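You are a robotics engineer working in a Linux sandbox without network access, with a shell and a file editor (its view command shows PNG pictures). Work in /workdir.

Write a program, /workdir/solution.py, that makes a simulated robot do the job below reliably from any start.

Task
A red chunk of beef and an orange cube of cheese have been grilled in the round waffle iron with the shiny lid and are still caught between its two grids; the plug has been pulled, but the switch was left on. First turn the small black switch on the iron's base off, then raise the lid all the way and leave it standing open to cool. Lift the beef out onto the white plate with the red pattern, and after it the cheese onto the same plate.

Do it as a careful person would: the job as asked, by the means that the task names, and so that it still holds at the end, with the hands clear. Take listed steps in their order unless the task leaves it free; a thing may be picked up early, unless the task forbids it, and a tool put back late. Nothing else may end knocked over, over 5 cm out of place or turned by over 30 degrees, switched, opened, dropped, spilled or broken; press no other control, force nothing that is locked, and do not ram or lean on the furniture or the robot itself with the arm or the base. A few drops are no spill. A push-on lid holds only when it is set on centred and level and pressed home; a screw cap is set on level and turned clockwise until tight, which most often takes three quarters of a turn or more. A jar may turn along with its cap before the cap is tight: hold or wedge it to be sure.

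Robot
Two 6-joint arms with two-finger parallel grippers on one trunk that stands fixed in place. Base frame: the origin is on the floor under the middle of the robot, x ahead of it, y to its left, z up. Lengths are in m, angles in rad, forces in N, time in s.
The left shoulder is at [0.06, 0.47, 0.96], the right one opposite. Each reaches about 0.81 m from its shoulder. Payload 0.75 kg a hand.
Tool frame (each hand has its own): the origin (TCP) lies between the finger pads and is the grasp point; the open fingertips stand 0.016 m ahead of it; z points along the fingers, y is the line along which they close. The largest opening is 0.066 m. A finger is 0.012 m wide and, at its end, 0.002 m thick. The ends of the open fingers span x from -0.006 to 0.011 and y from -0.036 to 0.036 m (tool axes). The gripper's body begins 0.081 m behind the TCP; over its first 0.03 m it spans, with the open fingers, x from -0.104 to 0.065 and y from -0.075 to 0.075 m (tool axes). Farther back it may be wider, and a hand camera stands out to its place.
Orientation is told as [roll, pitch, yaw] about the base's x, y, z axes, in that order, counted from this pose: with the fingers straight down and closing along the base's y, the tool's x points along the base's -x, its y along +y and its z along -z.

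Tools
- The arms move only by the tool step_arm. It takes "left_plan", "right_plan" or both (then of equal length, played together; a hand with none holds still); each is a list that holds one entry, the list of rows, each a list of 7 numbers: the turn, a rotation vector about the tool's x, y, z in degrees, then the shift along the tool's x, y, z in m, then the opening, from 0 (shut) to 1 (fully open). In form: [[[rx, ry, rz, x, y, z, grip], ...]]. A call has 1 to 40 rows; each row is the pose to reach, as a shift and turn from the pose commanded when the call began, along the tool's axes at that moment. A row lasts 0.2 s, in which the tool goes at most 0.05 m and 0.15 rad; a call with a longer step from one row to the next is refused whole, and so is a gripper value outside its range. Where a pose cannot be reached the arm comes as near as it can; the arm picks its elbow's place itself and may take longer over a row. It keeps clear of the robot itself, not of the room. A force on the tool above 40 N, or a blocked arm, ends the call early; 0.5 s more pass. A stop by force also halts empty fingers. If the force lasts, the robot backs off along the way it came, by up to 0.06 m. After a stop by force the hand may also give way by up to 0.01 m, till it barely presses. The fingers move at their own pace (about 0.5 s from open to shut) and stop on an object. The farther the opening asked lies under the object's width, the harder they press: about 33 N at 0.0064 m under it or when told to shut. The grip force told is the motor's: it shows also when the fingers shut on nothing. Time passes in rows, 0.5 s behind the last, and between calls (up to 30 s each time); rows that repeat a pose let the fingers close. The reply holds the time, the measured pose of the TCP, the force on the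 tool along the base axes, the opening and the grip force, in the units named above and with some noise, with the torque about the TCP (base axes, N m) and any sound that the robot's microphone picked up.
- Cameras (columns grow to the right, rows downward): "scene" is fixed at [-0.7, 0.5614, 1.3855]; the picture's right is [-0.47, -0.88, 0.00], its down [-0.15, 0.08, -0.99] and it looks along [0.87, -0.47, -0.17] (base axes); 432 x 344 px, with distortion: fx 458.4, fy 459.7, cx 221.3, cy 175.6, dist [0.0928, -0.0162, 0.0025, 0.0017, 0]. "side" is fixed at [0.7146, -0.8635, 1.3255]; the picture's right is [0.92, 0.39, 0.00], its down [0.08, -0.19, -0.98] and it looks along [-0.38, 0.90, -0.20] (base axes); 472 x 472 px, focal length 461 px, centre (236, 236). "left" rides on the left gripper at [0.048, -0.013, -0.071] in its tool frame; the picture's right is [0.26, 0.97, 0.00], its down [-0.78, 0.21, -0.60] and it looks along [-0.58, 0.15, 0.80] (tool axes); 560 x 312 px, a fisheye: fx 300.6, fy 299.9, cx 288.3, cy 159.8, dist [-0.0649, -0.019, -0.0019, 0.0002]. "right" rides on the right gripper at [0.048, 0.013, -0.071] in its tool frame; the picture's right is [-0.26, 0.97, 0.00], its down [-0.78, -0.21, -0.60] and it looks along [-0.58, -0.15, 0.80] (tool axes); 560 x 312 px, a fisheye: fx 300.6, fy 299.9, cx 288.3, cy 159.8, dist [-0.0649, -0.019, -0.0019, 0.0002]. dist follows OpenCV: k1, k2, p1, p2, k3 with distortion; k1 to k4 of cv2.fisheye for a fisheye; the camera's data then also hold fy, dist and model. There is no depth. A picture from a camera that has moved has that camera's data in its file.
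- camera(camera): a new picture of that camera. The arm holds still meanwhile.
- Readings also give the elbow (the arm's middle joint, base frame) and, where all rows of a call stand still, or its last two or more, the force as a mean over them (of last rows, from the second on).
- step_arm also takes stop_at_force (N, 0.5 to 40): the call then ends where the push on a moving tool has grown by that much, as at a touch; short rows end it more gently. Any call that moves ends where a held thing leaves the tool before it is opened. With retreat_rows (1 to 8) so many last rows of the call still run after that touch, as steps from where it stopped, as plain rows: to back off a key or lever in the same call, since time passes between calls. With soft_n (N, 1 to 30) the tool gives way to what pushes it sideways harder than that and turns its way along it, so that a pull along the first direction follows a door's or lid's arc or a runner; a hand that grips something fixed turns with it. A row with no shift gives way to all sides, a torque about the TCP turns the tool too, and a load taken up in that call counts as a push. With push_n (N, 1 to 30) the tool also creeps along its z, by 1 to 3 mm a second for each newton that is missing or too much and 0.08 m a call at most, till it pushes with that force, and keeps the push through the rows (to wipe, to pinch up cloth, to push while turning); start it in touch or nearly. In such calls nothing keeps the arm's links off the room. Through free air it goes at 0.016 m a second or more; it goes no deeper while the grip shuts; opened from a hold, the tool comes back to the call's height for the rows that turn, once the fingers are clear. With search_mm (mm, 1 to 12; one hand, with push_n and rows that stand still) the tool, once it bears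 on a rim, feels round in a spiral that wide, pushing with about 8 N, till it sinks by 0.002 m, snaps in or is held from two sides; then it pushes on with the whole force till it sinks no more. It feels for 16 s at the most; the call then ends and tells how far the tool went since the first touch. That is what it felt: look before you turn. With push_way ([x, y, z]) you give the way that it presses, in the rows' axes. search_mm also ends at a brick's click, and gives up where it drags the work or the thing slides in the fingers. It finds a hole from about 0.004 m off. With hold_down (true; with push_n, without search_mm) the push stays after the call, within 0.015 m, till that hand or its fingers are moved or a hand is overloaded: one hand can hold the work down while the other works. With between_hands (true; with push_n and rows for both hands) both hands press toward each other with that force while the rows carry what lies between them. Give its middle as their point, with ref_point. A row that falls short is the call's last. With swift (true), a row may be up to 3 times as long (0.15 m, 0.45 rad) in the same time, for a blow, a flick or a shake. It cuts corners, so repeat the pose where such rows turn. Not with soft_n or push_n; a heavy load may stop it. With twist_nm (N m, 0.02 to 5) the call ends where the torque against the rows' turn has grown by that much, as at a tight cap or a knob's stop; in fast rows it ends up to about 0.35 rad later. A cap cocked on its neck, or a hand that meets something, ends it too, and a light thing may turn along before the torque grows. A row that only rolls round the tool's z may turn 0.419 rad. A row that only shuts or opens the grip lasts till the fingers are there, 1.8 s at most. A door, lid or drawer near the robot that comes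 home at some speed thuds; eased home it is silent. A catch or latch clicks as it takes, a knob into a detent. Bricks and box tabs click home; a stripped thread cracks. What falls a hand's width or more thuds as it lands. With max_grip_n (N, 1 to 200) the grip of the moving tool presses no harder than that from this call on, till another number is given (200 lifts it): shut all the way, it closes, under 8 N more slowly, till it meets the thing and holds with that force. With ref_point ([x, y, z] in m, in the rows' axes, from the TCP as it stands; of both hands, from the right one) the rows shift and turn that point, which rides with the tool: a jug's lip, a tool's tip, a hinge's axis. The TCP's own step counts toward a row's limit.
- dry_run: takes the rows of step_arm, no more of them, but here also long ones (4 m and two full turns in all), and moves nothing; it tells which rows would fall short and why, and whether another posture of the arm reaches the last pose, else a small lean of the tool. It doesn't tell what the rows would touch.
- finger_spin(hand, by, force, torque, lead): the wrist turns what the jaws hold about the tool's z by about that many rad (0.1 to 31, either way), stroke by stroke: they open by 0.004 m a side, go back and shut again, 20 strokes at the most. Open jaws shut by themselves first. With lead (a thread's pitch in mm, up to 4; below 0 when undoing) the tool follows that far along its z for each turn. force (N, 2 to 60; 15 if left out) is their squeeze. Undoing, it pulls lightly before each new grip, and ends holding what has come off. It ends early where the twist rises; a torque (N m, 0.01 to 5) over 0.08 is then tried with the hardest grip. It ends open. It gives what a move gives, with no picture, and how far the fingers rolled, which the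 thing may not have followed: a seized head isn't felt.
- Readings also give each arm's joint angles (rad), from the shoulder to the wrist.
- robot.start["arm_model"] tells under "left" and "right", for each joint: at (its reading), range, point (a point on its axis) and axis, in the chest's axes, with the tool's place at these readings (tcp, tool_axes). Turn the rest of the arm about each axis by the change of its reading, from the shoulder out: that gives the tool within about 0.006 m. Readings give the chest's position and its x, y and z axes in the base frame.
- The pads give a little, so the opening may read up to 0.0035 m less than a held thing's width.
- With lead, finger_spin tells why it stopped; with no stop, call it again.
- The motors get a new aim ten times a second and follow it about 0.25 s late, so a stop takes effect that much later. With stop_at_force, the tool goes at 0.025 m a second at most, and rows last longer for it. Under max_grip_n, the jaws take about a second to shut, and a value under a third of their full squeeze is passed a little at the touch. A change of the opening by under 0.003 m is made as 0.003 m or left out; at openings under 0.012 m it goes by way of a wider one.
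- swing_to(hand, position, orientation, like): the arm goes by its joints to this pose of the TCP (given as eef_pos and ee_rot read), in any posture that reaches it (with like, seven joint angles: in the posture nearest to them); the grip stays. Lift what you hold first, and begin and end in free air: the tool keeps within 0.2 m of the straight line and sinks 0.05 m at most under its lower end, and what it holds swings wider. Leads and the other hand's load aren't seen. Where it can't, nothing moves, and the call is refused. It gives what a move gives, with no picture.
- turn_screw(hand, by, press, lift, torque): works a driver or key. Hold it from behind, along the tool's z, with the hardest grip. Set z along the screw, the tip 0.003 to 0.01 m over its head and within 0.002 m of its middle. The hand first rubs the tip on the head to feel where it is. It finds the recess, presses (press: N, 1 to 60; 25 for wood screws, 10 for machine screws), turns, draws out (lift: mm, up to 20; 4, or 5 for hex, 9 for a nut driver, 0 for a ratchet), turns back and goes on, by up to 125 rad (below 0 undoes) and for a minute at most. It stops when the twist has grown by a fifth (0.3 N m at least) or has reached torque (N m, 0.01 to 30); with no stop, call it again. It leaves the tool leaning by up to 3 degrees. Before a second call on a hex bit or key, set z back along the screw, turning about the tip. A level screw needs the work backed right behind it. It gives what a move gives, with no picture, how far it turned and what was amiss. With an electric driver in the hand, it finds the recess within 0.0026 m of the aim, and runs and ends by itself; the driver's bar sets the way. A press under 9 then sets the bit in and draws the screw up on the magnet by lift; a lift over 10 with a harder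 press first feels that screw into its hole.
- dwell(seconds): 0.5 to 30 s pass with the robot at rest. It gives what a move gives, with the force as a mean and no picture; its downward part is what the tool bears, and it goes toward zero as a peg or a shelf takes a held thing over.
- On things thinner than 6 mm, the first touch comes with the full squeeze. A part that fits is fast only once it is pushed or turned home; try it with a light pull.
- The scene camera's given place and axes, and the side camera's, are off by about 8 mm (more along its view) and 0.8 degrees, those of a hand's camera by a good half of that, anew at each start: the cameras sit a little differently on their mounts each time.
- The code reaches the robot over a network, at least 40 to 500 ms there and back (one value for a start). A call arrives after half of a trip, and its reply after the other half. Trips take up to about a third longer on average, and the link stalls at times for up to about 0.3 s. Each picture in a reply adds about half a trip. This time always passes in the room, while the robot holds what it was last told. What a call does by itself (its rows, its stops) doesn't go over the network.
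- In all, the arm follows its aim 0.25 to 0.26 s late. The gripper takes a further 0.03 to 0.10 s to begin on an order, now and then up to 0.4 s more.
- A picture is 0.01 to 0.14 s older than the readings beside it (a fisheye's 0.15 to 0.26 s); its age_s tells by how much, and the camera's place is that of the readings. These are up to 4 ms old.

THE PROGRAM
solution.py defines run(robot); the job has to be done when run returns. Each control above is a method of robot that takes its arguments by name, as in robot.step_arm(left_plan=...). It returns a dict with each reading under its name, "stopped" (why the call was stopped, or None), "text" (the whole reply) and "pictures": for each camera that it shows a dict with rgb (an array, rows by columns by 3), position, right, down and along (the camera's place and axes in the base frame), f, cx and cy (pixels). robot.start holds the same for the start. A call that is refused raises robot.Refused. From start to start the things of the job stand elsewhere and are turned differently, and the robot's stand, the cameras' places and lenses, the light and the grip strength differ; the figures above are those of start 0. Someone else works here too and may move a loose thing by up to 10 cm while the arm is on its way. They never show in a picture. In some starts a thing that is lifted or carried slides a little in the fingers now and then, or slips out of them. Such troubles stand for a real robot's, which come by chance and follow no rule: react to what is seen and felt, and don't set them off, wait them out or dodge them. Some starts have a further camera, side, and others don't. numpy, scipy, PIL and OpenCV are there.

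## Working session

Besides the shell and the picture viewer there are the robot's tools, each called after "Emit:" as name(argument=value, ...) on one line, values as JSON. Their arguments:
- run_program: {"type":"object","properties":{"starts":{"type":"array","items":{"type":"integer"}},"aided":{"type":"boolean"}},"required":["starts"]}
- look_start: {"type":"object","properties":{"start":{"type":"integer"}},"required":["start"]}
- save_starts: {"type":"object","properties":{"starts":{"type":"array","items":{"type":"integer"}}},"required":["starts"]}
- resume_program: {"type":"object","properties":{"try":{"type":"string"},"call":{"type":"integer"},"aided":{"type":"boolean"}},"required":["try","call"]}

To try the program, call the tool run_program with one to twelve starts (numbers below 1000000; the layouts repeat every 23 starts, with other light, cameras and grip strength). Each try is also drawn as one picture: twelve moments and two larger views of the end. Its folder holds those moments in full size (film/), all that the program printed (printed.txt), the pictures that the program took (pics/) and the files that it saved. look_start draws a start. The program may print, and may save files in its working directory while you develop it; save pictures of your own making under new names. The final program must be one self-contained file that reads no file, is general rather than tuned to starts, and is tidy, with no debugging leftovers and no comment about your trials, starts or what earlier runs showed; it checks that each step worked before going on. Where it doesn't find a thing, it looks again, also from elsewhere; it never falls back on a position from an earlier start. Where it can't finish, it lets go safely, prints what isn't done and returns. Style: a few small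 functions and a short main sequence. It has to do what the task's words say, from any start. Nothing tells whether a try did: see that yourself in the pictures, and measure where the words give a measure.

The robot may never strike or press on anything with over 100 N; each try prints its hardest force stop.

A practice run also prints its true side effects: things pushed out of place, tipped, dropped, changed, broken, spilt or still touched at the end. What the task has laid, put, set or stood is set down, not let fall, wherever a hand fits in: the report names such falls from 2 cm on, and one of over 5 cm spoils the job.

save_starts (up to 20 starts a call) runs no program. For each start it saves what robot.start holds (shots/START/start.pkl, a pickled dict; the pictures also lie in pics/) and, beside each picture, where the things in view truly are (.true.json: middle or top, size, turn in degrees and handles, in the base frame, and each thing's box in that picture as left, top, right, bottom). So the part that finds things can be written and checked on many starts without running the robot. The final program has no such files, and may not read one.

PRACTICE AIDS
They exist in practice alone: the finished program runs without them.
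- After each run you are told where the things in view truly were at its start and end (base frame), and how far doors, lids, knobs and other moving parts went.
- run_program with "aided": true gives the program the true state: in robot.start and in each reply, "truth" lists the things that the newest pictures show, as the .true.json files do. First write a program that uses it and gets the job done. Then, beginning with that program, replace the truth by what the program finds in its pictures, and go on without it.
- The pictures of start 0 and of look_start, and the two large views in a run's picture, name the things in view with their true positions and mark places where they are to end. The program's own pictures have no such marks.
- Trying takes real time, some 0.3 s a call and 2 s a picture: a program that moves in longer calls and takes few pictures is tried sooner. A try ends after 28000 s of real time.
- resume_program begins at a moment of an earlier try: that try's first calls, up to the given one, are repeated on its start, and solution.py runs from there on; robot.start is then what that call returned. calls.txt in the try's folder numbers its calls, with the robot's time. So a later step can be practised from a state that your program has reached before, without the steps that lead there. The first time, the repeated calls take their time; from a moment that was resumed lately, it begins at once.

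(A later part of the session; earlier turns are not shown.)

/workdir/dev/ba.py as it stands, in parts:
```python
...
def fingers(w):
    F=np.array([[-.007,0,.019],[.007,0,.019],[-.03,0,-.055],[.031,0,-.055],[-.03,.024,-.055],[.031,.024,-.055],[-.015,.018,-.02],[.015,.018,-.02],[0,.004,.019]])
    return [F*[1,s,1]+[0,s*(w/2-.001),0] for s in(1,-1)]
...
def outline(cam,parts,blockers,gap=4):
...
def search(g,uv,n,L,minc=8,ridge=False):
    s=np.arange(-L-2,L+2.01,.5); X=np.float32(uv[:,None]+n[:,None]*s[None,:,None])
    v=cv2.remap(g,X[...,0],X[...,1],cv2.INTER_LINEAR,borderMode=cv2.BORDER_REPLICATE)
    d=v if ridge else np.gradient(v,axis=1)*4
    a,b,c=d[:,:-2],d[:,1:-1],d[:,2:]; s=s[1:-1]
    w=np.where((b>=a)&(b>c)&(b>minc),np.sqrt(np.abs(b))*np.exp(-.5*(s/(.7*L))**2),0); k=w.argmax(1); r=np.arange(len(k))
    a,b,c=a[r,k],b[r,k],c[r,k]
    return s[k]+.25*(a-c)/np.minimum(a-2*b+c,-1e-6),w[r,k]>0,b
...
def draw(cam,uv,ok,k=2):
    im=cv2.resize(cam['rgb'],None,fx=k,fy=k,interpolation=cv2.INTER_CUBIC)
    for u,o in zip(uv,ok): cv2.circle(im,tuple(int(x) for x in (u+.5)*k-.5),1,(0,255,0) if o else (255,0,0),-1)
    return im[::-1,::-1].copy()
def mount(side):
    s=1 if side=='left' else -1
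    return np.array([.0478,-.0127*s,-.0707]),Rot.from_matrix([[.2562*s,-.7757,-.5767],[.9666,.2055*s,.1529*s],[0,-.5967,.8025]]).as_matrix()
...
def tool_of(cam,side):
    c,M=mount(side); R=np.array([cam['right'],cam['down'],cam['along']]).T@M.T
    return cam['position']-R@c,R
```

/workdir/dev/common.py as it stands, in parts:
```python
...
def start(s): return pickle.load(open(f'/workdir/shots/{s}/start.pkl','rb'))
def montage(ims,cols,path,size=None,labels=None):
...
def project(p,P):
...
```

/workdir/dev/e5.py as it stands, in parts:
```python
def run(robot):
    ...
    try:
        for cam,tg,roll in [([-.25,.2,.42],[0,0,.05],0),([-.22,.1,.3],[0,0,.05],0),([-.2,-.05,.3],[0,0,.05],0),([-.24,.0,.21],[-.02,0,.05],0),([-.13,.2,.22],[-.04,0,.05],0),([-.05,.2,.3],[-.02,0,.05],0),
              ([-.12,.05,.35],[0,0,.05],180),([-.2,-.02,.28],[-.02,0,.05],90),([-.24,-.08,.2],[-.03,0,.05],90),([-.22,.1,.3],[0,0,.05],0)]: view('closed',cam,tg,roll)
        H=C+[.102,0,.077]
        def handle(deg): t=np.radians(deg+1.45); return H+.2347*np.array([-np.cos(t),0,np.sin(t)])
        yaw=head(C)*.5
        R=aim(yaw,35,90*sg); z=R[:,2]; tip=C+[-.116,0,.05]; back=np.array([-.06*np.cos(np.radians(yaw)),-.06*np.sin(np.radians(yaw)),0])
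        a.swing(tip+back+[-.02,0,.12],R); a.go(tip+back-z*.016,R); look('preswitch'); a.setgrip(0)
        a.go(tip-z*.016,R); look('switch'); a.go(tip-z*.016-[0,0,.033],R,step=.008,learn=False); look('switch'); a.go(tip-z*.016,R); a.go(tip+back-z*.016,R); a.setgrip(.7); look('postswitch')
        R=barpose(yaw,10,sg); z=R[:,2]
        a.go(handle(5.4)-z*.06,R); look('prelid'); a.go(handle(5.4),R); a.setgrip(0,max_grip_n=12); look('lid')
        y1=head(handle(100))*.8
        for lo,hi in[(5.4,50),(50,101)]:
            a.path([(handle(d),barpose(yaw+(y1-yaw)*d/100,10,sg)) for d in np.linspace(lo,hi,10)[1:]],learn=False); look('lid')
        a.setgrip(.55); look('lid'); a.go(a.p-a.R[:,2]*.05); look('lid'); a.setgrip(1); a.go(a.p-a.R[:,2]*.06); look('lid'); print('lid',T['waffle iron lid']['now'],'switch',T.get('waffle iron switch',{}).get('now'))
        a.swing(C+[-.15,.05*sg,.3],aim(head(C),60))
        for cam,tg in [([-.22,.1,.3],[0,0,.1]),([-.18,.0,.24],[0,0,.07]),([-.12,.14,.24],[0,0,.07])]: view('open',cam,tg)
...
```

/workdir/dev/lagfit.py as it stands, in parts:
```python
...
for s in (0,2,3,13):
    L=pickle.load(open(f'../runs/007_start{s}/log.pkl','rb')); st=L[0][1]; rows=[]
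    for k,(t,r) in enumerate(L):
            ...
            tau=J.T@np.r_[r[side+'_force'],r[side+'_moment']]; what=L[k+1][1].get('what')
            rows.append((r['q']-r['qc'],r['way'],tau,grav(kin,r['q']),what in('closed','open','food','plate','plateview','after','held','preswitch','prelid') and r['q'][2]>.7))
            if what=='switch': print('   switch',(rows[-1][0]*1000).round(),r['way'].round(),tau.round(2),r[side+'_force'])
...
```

View /workdir/dev/m1.png

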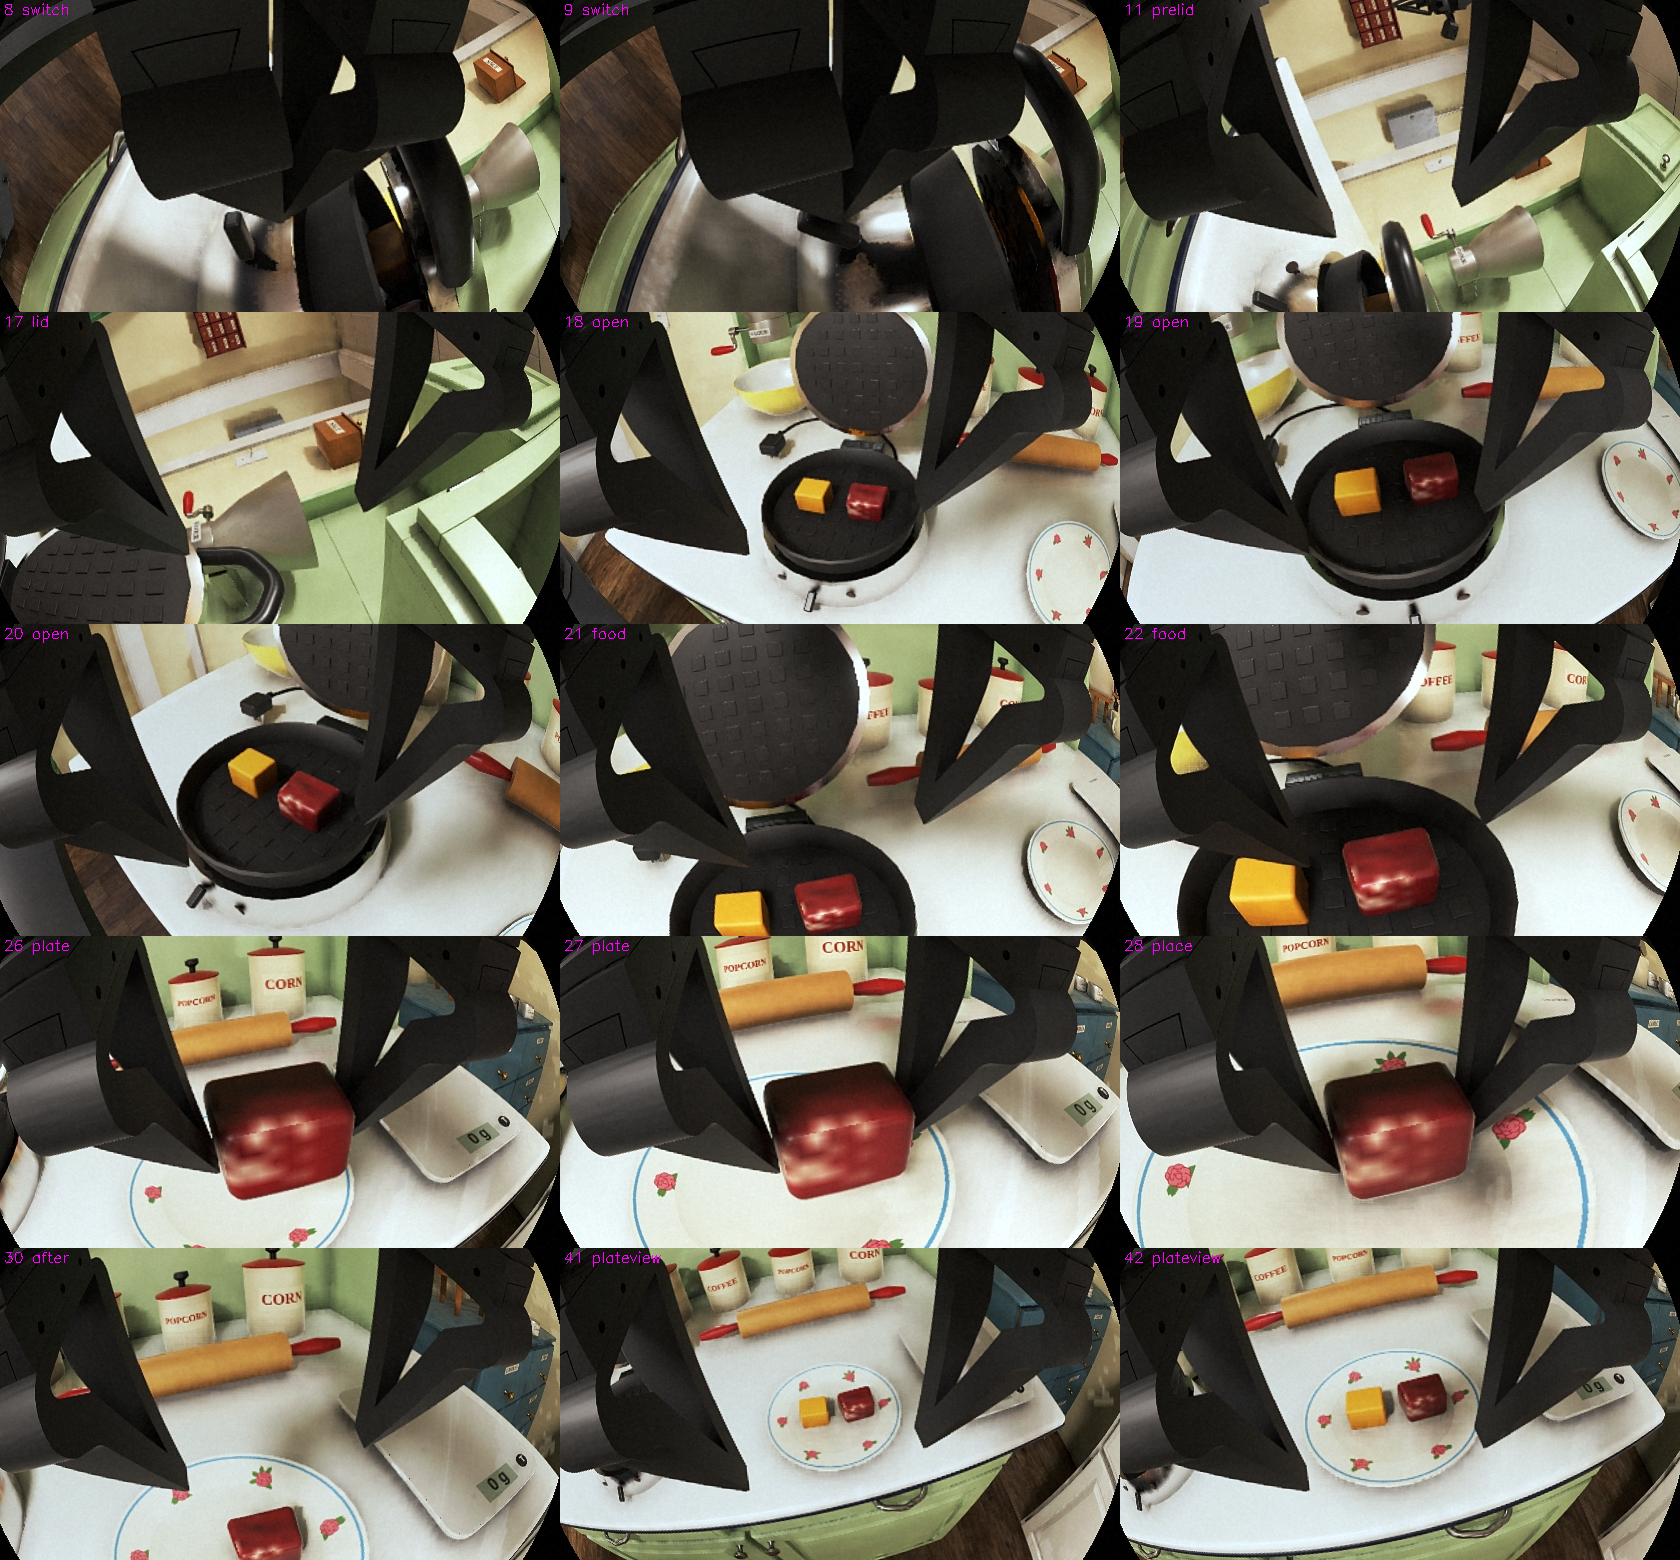

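```bash
cd /workdir/dev; python - <<'E'
from ba import *
ims=[]
for run in ['007_start0','007_start3','007_start2','007_start13']:
    LG=pickle.load(open(f'../runs/{run}/log.pkl','rb')); L=[r for t,r in LG if t=='look']
    for i in (2,10):
        r=L[i]; side=r['side']; p=r['pictures'][side]; x,R=tool_of(p,side); w=r['width']
        im=cv2.resize((255*(p['rgb']/255.)**.5).astype(np.uint8),None,fx=2,fy=2,interpolation=cv2.INTER_CUBIC)
        for f in fingers(w):
            for k,u in enumerate(project(p,f@R.T+x)): cv2.circle(im,tuple(int(a) for a in (u+.5)*2-.5),3,(255,0,0),-1)
        ims.append(im[::-1,::-1][:520,150:1000])
montage(ims,2,'m1.png')
E
```

```text
(no output)
```

View /workdir/dev/m1.png

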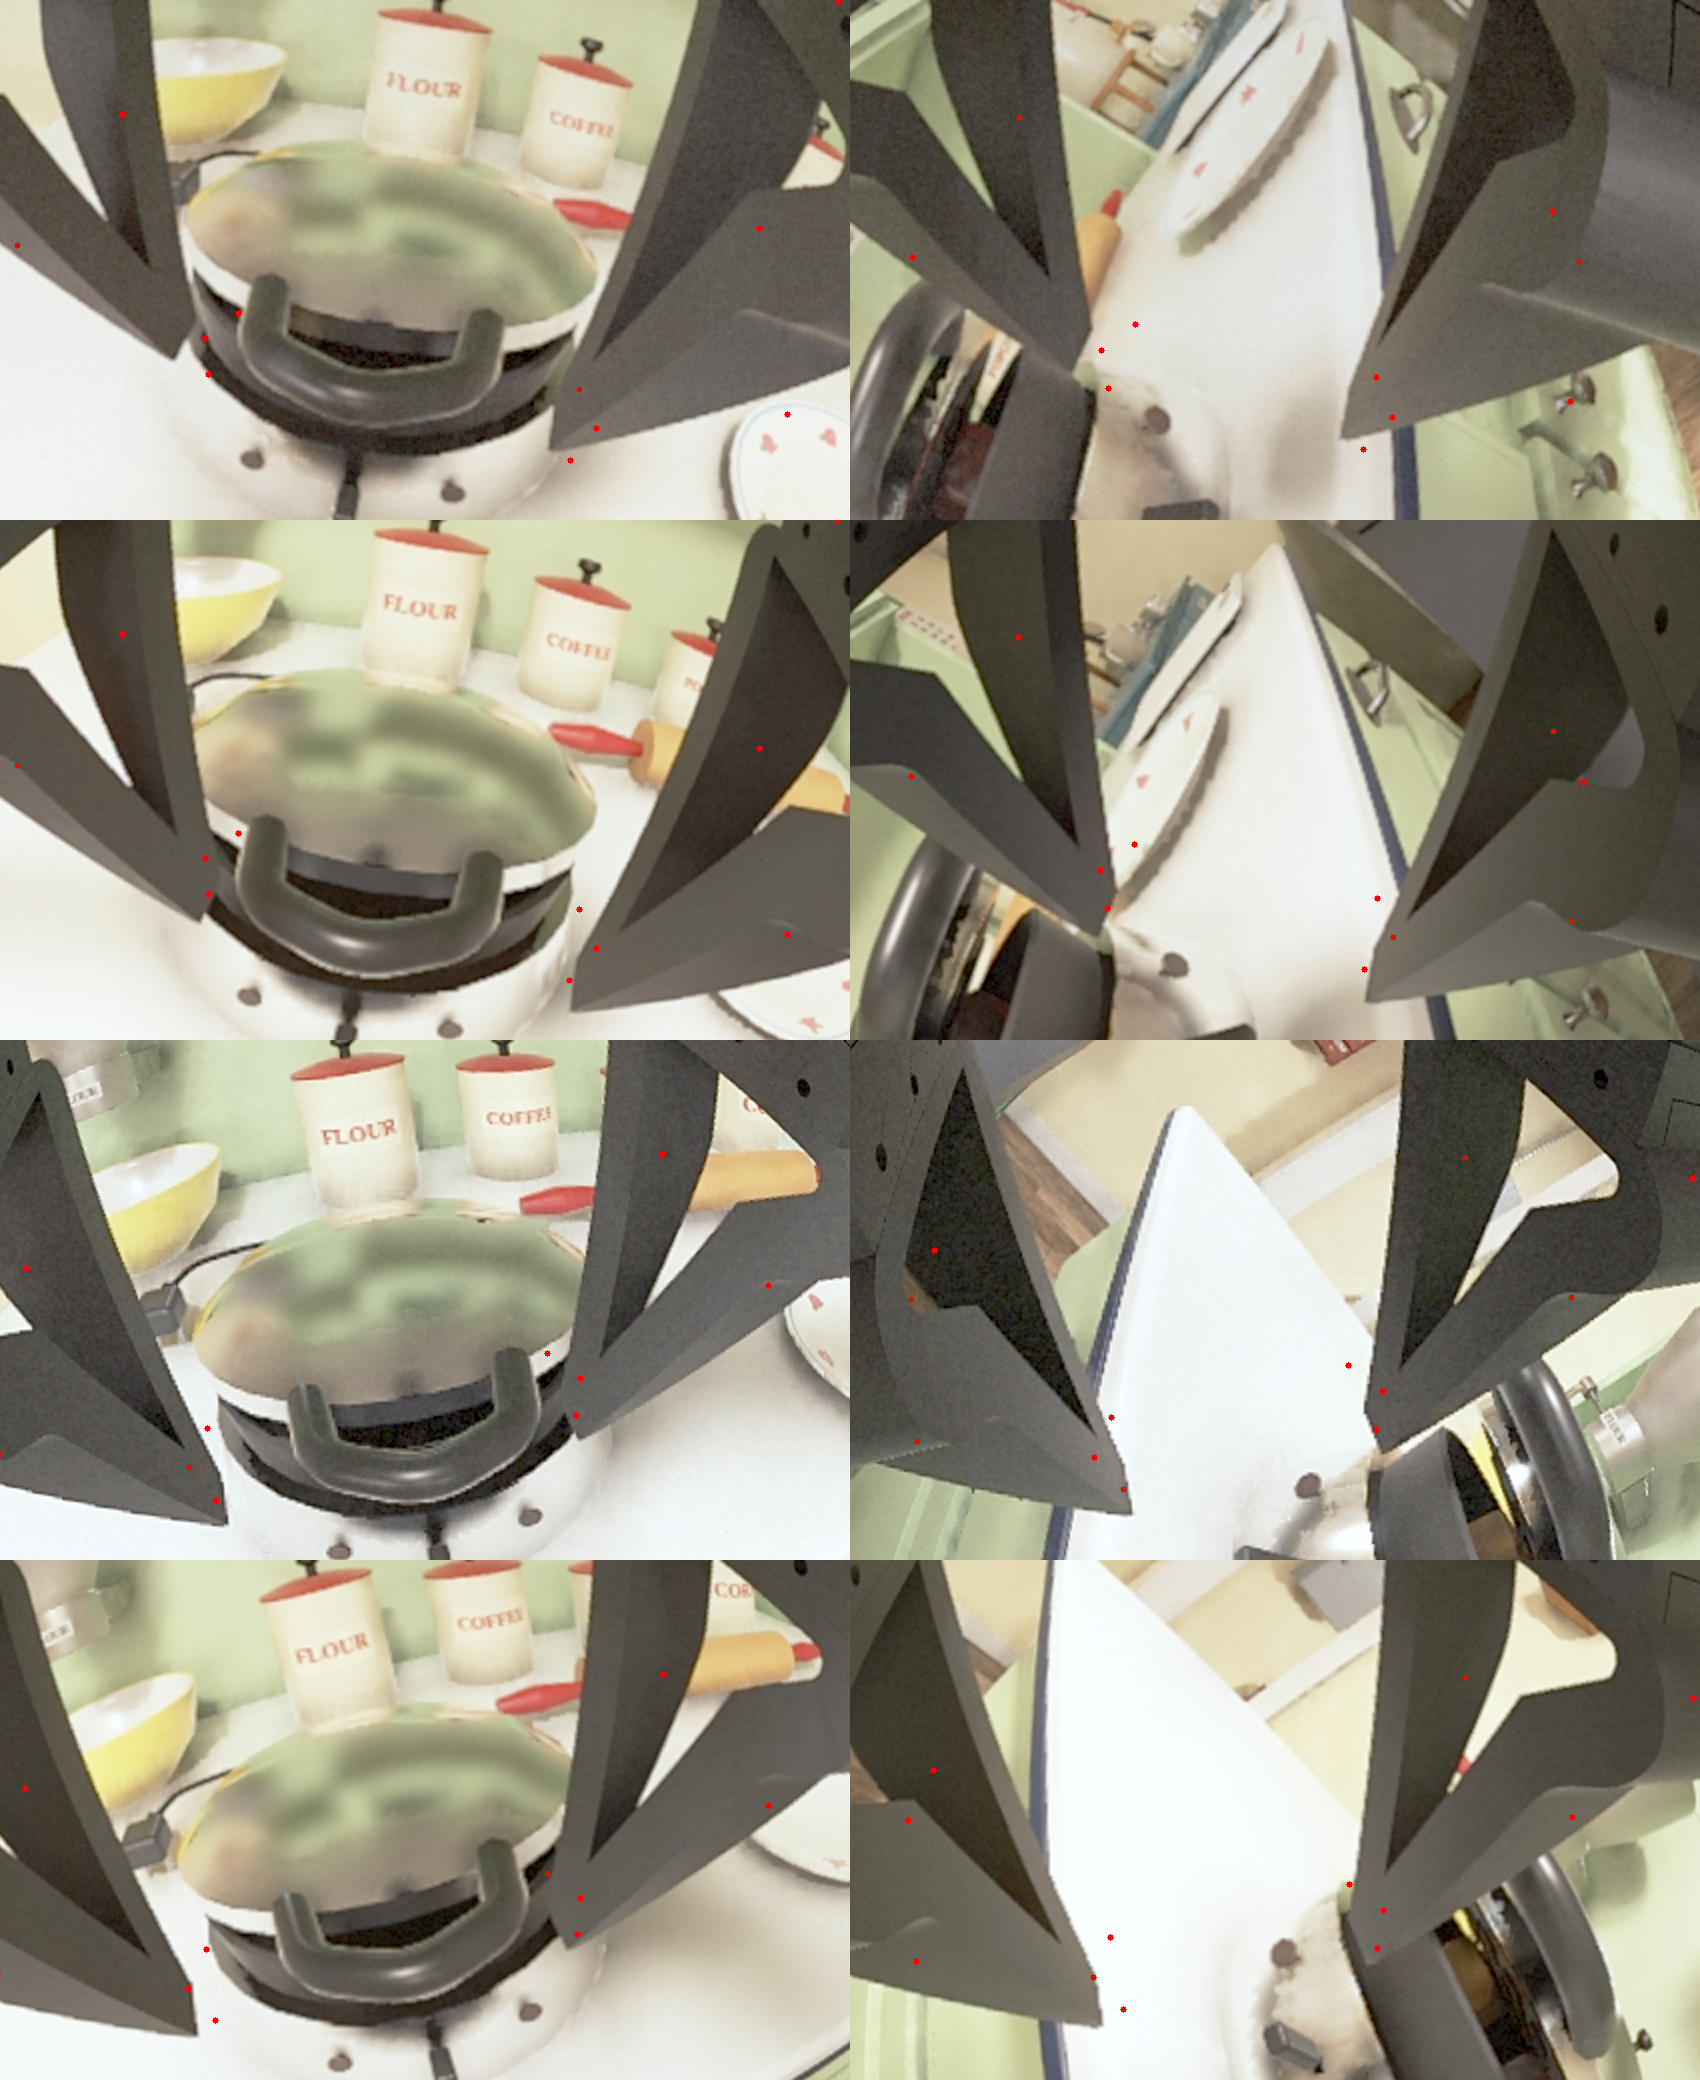

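```bash
cd /workdir/dev; cat > fing.py <<'E'
from ba import *
np.set_printoptions(linewidth=200,suppress=True)
F0=dict(a0=-.006,a1=.006,t=.002,b0=-.016,b1=.016,c0=-.008,c1=.008,h=.014,e=0.,e0=0.,zt=.016)
def fing(m,w,zb=-.012):
    F=np.array([[m['a0'],m['e0'],m['zt']],[m['a1'],m['e0'],m['zt']],[m['a0'],m['t'],m['zt']],[m['a1'],m['t'],m['zt']],[m['b0'],m['e'],zb],[m['b1'],m['e'],zb],[m['c0'],m['h'],zb],[m['c1'],m['h'],zb]])
    return [F*[1,s,1]+[0,s*w/2,0] for s in(1,-1)]
def mcam(p,side,d):
    c,M=mount(side); R=cv2.Rodrigues(np.array(d[3:],float))[0]@M
    return dict(p,position=c+d[:3],right=R[:,0],down=R[:,1],along=R[:,2])
views=[]
for s in range(23):
    st=start(s)
    for side in('left','right'): views.append(((s,side),side,st['pictures'][side],.066))
for s in(0,2,3,13):
    LG=pickle.load(open(f'../runs/007_start{s}/log.pkl','rb')); L=[r for t,r in LG if t=='look']
    for r in L:
        if r['what'] in('closed','postswitch','prelid','after','plateview'): views.append(((s,r['side']),r['side'],r['pictures'][r['side']],r['width']))
def lg(p): return cv2.GaussianBlur(np.sqrt(p['rgb'].astype(np.float32).max(2))*16,(0,0),.8)
G=[lg(v[2]) for v in views]
def corr(k,m,d,Ls,shift=False):
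    key,side,p,w=views[k]; cam=mcam(p,side,d); parts=fing(m,w); V=np.vstack(parts)
    I,J,T,K,uv,n=outline(cam,parts,[],gap=3); keep=~((V[I,2]<0)&(V[J,2]<0)); I,J,T,uv,n=I[keep],J[keep],T[keep],uv[keep],n[keep]
    sh=np.zeros(2)
    if shift:
        g=cv2.GaussianBlur(G[k],(0,0),2); S=np.mgrid[-30:31:2,-30:31:2].reshape(2,-1).T
        def at(X): X=np.float32(X); return cv2.remap(g,X[...,0],X[...,1],cv2.INTER_LINEAR,borderMode=cv2.BORDER_REPLICATE)
        sc=np.clip(at(uv+n*3+S[:,None])-at(uv-n*3+S[:,None]),-20,50).mean(1); sh=S[sc.argmax()]
    s,ok,b=search(G[k],uv+sh,n,Ls,minc=20)
    return I[ok],J[ok],T[ok],(uv+sh+n*s[:,None])[ok],n[ok],draw(cam,uv,ok,1),ok.mean()
def res(k,m,d,c):
    key,side,p,w=views[k]; V=np.vstack(fing(m,w)); I,J,T,uv,n=c[:5]
    return ((project(mcam(p,side,d),V[I]+(V[J]-V[I])*T[:,None])-uv)*n).sum(1)
sig=np.repeat([.003,.007],3); keys=sorted({v[0] for v in views}); D={k:np.zeros(6) for k in keys}; m=dict(F0); mk=[k for k in m if k!='zt']
for it,Ls in enumerate([10,8,6,5,4,3,3]):
    cs=[corr(k,m,D[v[0]],Ls,it<2) for k,v in enumerate(views)]
    for rep in range(3):
        x=np.r_[[m[k] for k in mk],np.concatenate([D[k] for k in keys])]; N=len(x); n0=len(mk)
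        Hh=np.diag(np.r_[np.full(n0,1/.01**2),np.tile(1/sig**2,len(keys))]); gg=Hh@(x-np.r_[[F0[k] for k in mk],np.zeros(N-n0)]); allr=[]
        for k,v in enumerate(views):
            o=n0+6*keys.index(v[0]); idx=np.r_[:n0,o:o+6]; f=lambda y:res(k,dict(m,**dict(zip(mk,y))),y[n0:],cs[k]); y=x[idx]; r=f(y)
            Jm=np.array([(f(y+e*1e-6)-r)/1e-6 for e in np.eye(len(y))]).T; w=1/(1+(r/(Ls/4))**2)/4
            Hh[np.ix_(idx,idx)]+=Jm.T@(Jm*w[:,None]); gg[idx]+=Jm.T@(w*r); allr+=list(r)
        x-=np.linalg.solve(Hh,gg); m.update(zip(mk,x)); D=dict(zip(keys,x[n0:].reshape(-1,6)))
    print(Ls,np.median(np.abs(allr)),{k:round(float(v),4) for k,v in m.items()})
A=np.array([D[k] for k in keys]); print('mean',(A.mean(0)*1000).round(1),'sd',(A.std(0)*1000).round(1),'max',(np.abs(A).max(0)*1000).round(1))
for k in [(0,'left'),(2,'right'),(3,'left'),(13,'right')]: print(k,(D[k]*1000).round(1))
print(np.round([c[6] for c in cs],1))
montage([cs[k][5] for k in [0,1,2,3,4,5,46,53,54,57,60,66]],3,'m1.png')
E
time python fing.py
```

```text
10 0.4493647669776084 {'a0': -0.0019, 'a1': 0.0074, 't': 0.0019, 'b0': -0.0117, 'b1': 0.0162, 'c0': -0.008, 'c1': 0.01, 'h': 0.0197, 'e': 0.0023, 'e0': -0.0004, 'zt': 0.016}
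8 0.19264634658891389 {'a0': -0.0021, 'a1': 0.0076, 't': 0.0016, 'b0': -0.0119, 'b1': 0.0162, 'c0': -0.008, 'c1': 0.0143, 'h': 0.012, 'e': 0.0024, 'e0': -0.0002, 'zt': 0.016}
6 0.16417845188525027 {'a0': -0.0019, 'a1': 0.0078, 't': 0.0013, 'b0': -0.0117, 'b1': 0.0159, 'c0': -0.008, 'c1': 0.0137, 'h': 0.0128, 'e': 0.0024, 'e0': -0.0003, 'zt': 0.016}
5 0.15915388276970954 {'a0': -0.0019, 'a1': 0.0079, 't': 0.0013, 'b0': -0.0117, 'b1': 0.0159, 'c0': -0.008, 'c1': 0.0137, 'h': 0.0129, 'e': 0.0023, 'e0': -0.0003, 'zt': 0.016}
4 0.15598346630619098 {'a0': -0.0019, 'a1': 0.0079, 't': 0.0013, 'b0': -0.0117, 'b1': 0.0159, 'c0': -0.008, 'c1': 0.0137, 'h': 0.0129, 'e': 0.0023, 'e0': -0.0003, 'zt': 0.016}
3 0.15917262700508453 {'a0': -0.0018, 'a1': 0.0079, 't': 0.0013, 'b0': -0.0116, 'b1': 0.016, 'c0': -0.008, 'c1': 0.0138, 'h': 0.0129, 'e': 0.0023, 'e0': -0.0003, 'zt': 0.016}
3 0.15565839671949866 {'a0': -0.0018, 'a1': 0.008, 't': 0.0013, 'b0': -0.0116, 'b1': 0.016, 'c0': -0.008, 'c1': 0.0138, 'h': 0.0129, 'e': 0.0023, 'e0': -0.0003, 'zt': 0.016}
mean [-0.  -0.4 -1.5 -0.3 -0.4  0.1] sd [3.2 3.  3.8 3.  2.3 3. ] max [7.2 7.7 9.6 7.7 6.5 7.8]
(0, 'left') [ 0.5 -5.4  0.1 -4.7  1.3  5.4]
(2, 'right') [-0.5  1.6 -9.6  6.1 -6.5 -0.2]
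(3, 'left') [-3.3  0.5 -4.7 -2.4 -5.5  3.7]
(13, 'right') [-1.2 -2.6 -4.6  4.1  4.8 -0.7]
[0.9 0.6 1.  0.6 1.  1.  0.9 0.8 1.  0.7 1.  0.6 1.  0.5 1.  0.7 1.  0.7 0.9 0.7 0.9 0.6 0.9 0.6 1.  0.7 0.9 0.9 1.  0.8 1.  0.7 1.  0.8 1.  0.7 1.  1.  1.  0.8 0.9 0.9 1.  0.8 1.  0.7 0.9 1.  0.9
 0.7 1.  0.9 0.9 0.8 1.  1.  0.9 0.9 0.9 0.9 1.  0.9 0.7 0.6 1.  1.  0.9 1.  1.  1.  1.  1.  1.  1.  0.9 0.7 0.8 1.  1.  0.9 0.9 0.9 1.  0.8 0.9 1.  0.9 0.8 0.6 1.  1.  1.  0.7 0.9 1.  1.  0.9 1. ]
real	0m35.177s
user	0m34.396s
sys	0m1.261s
```

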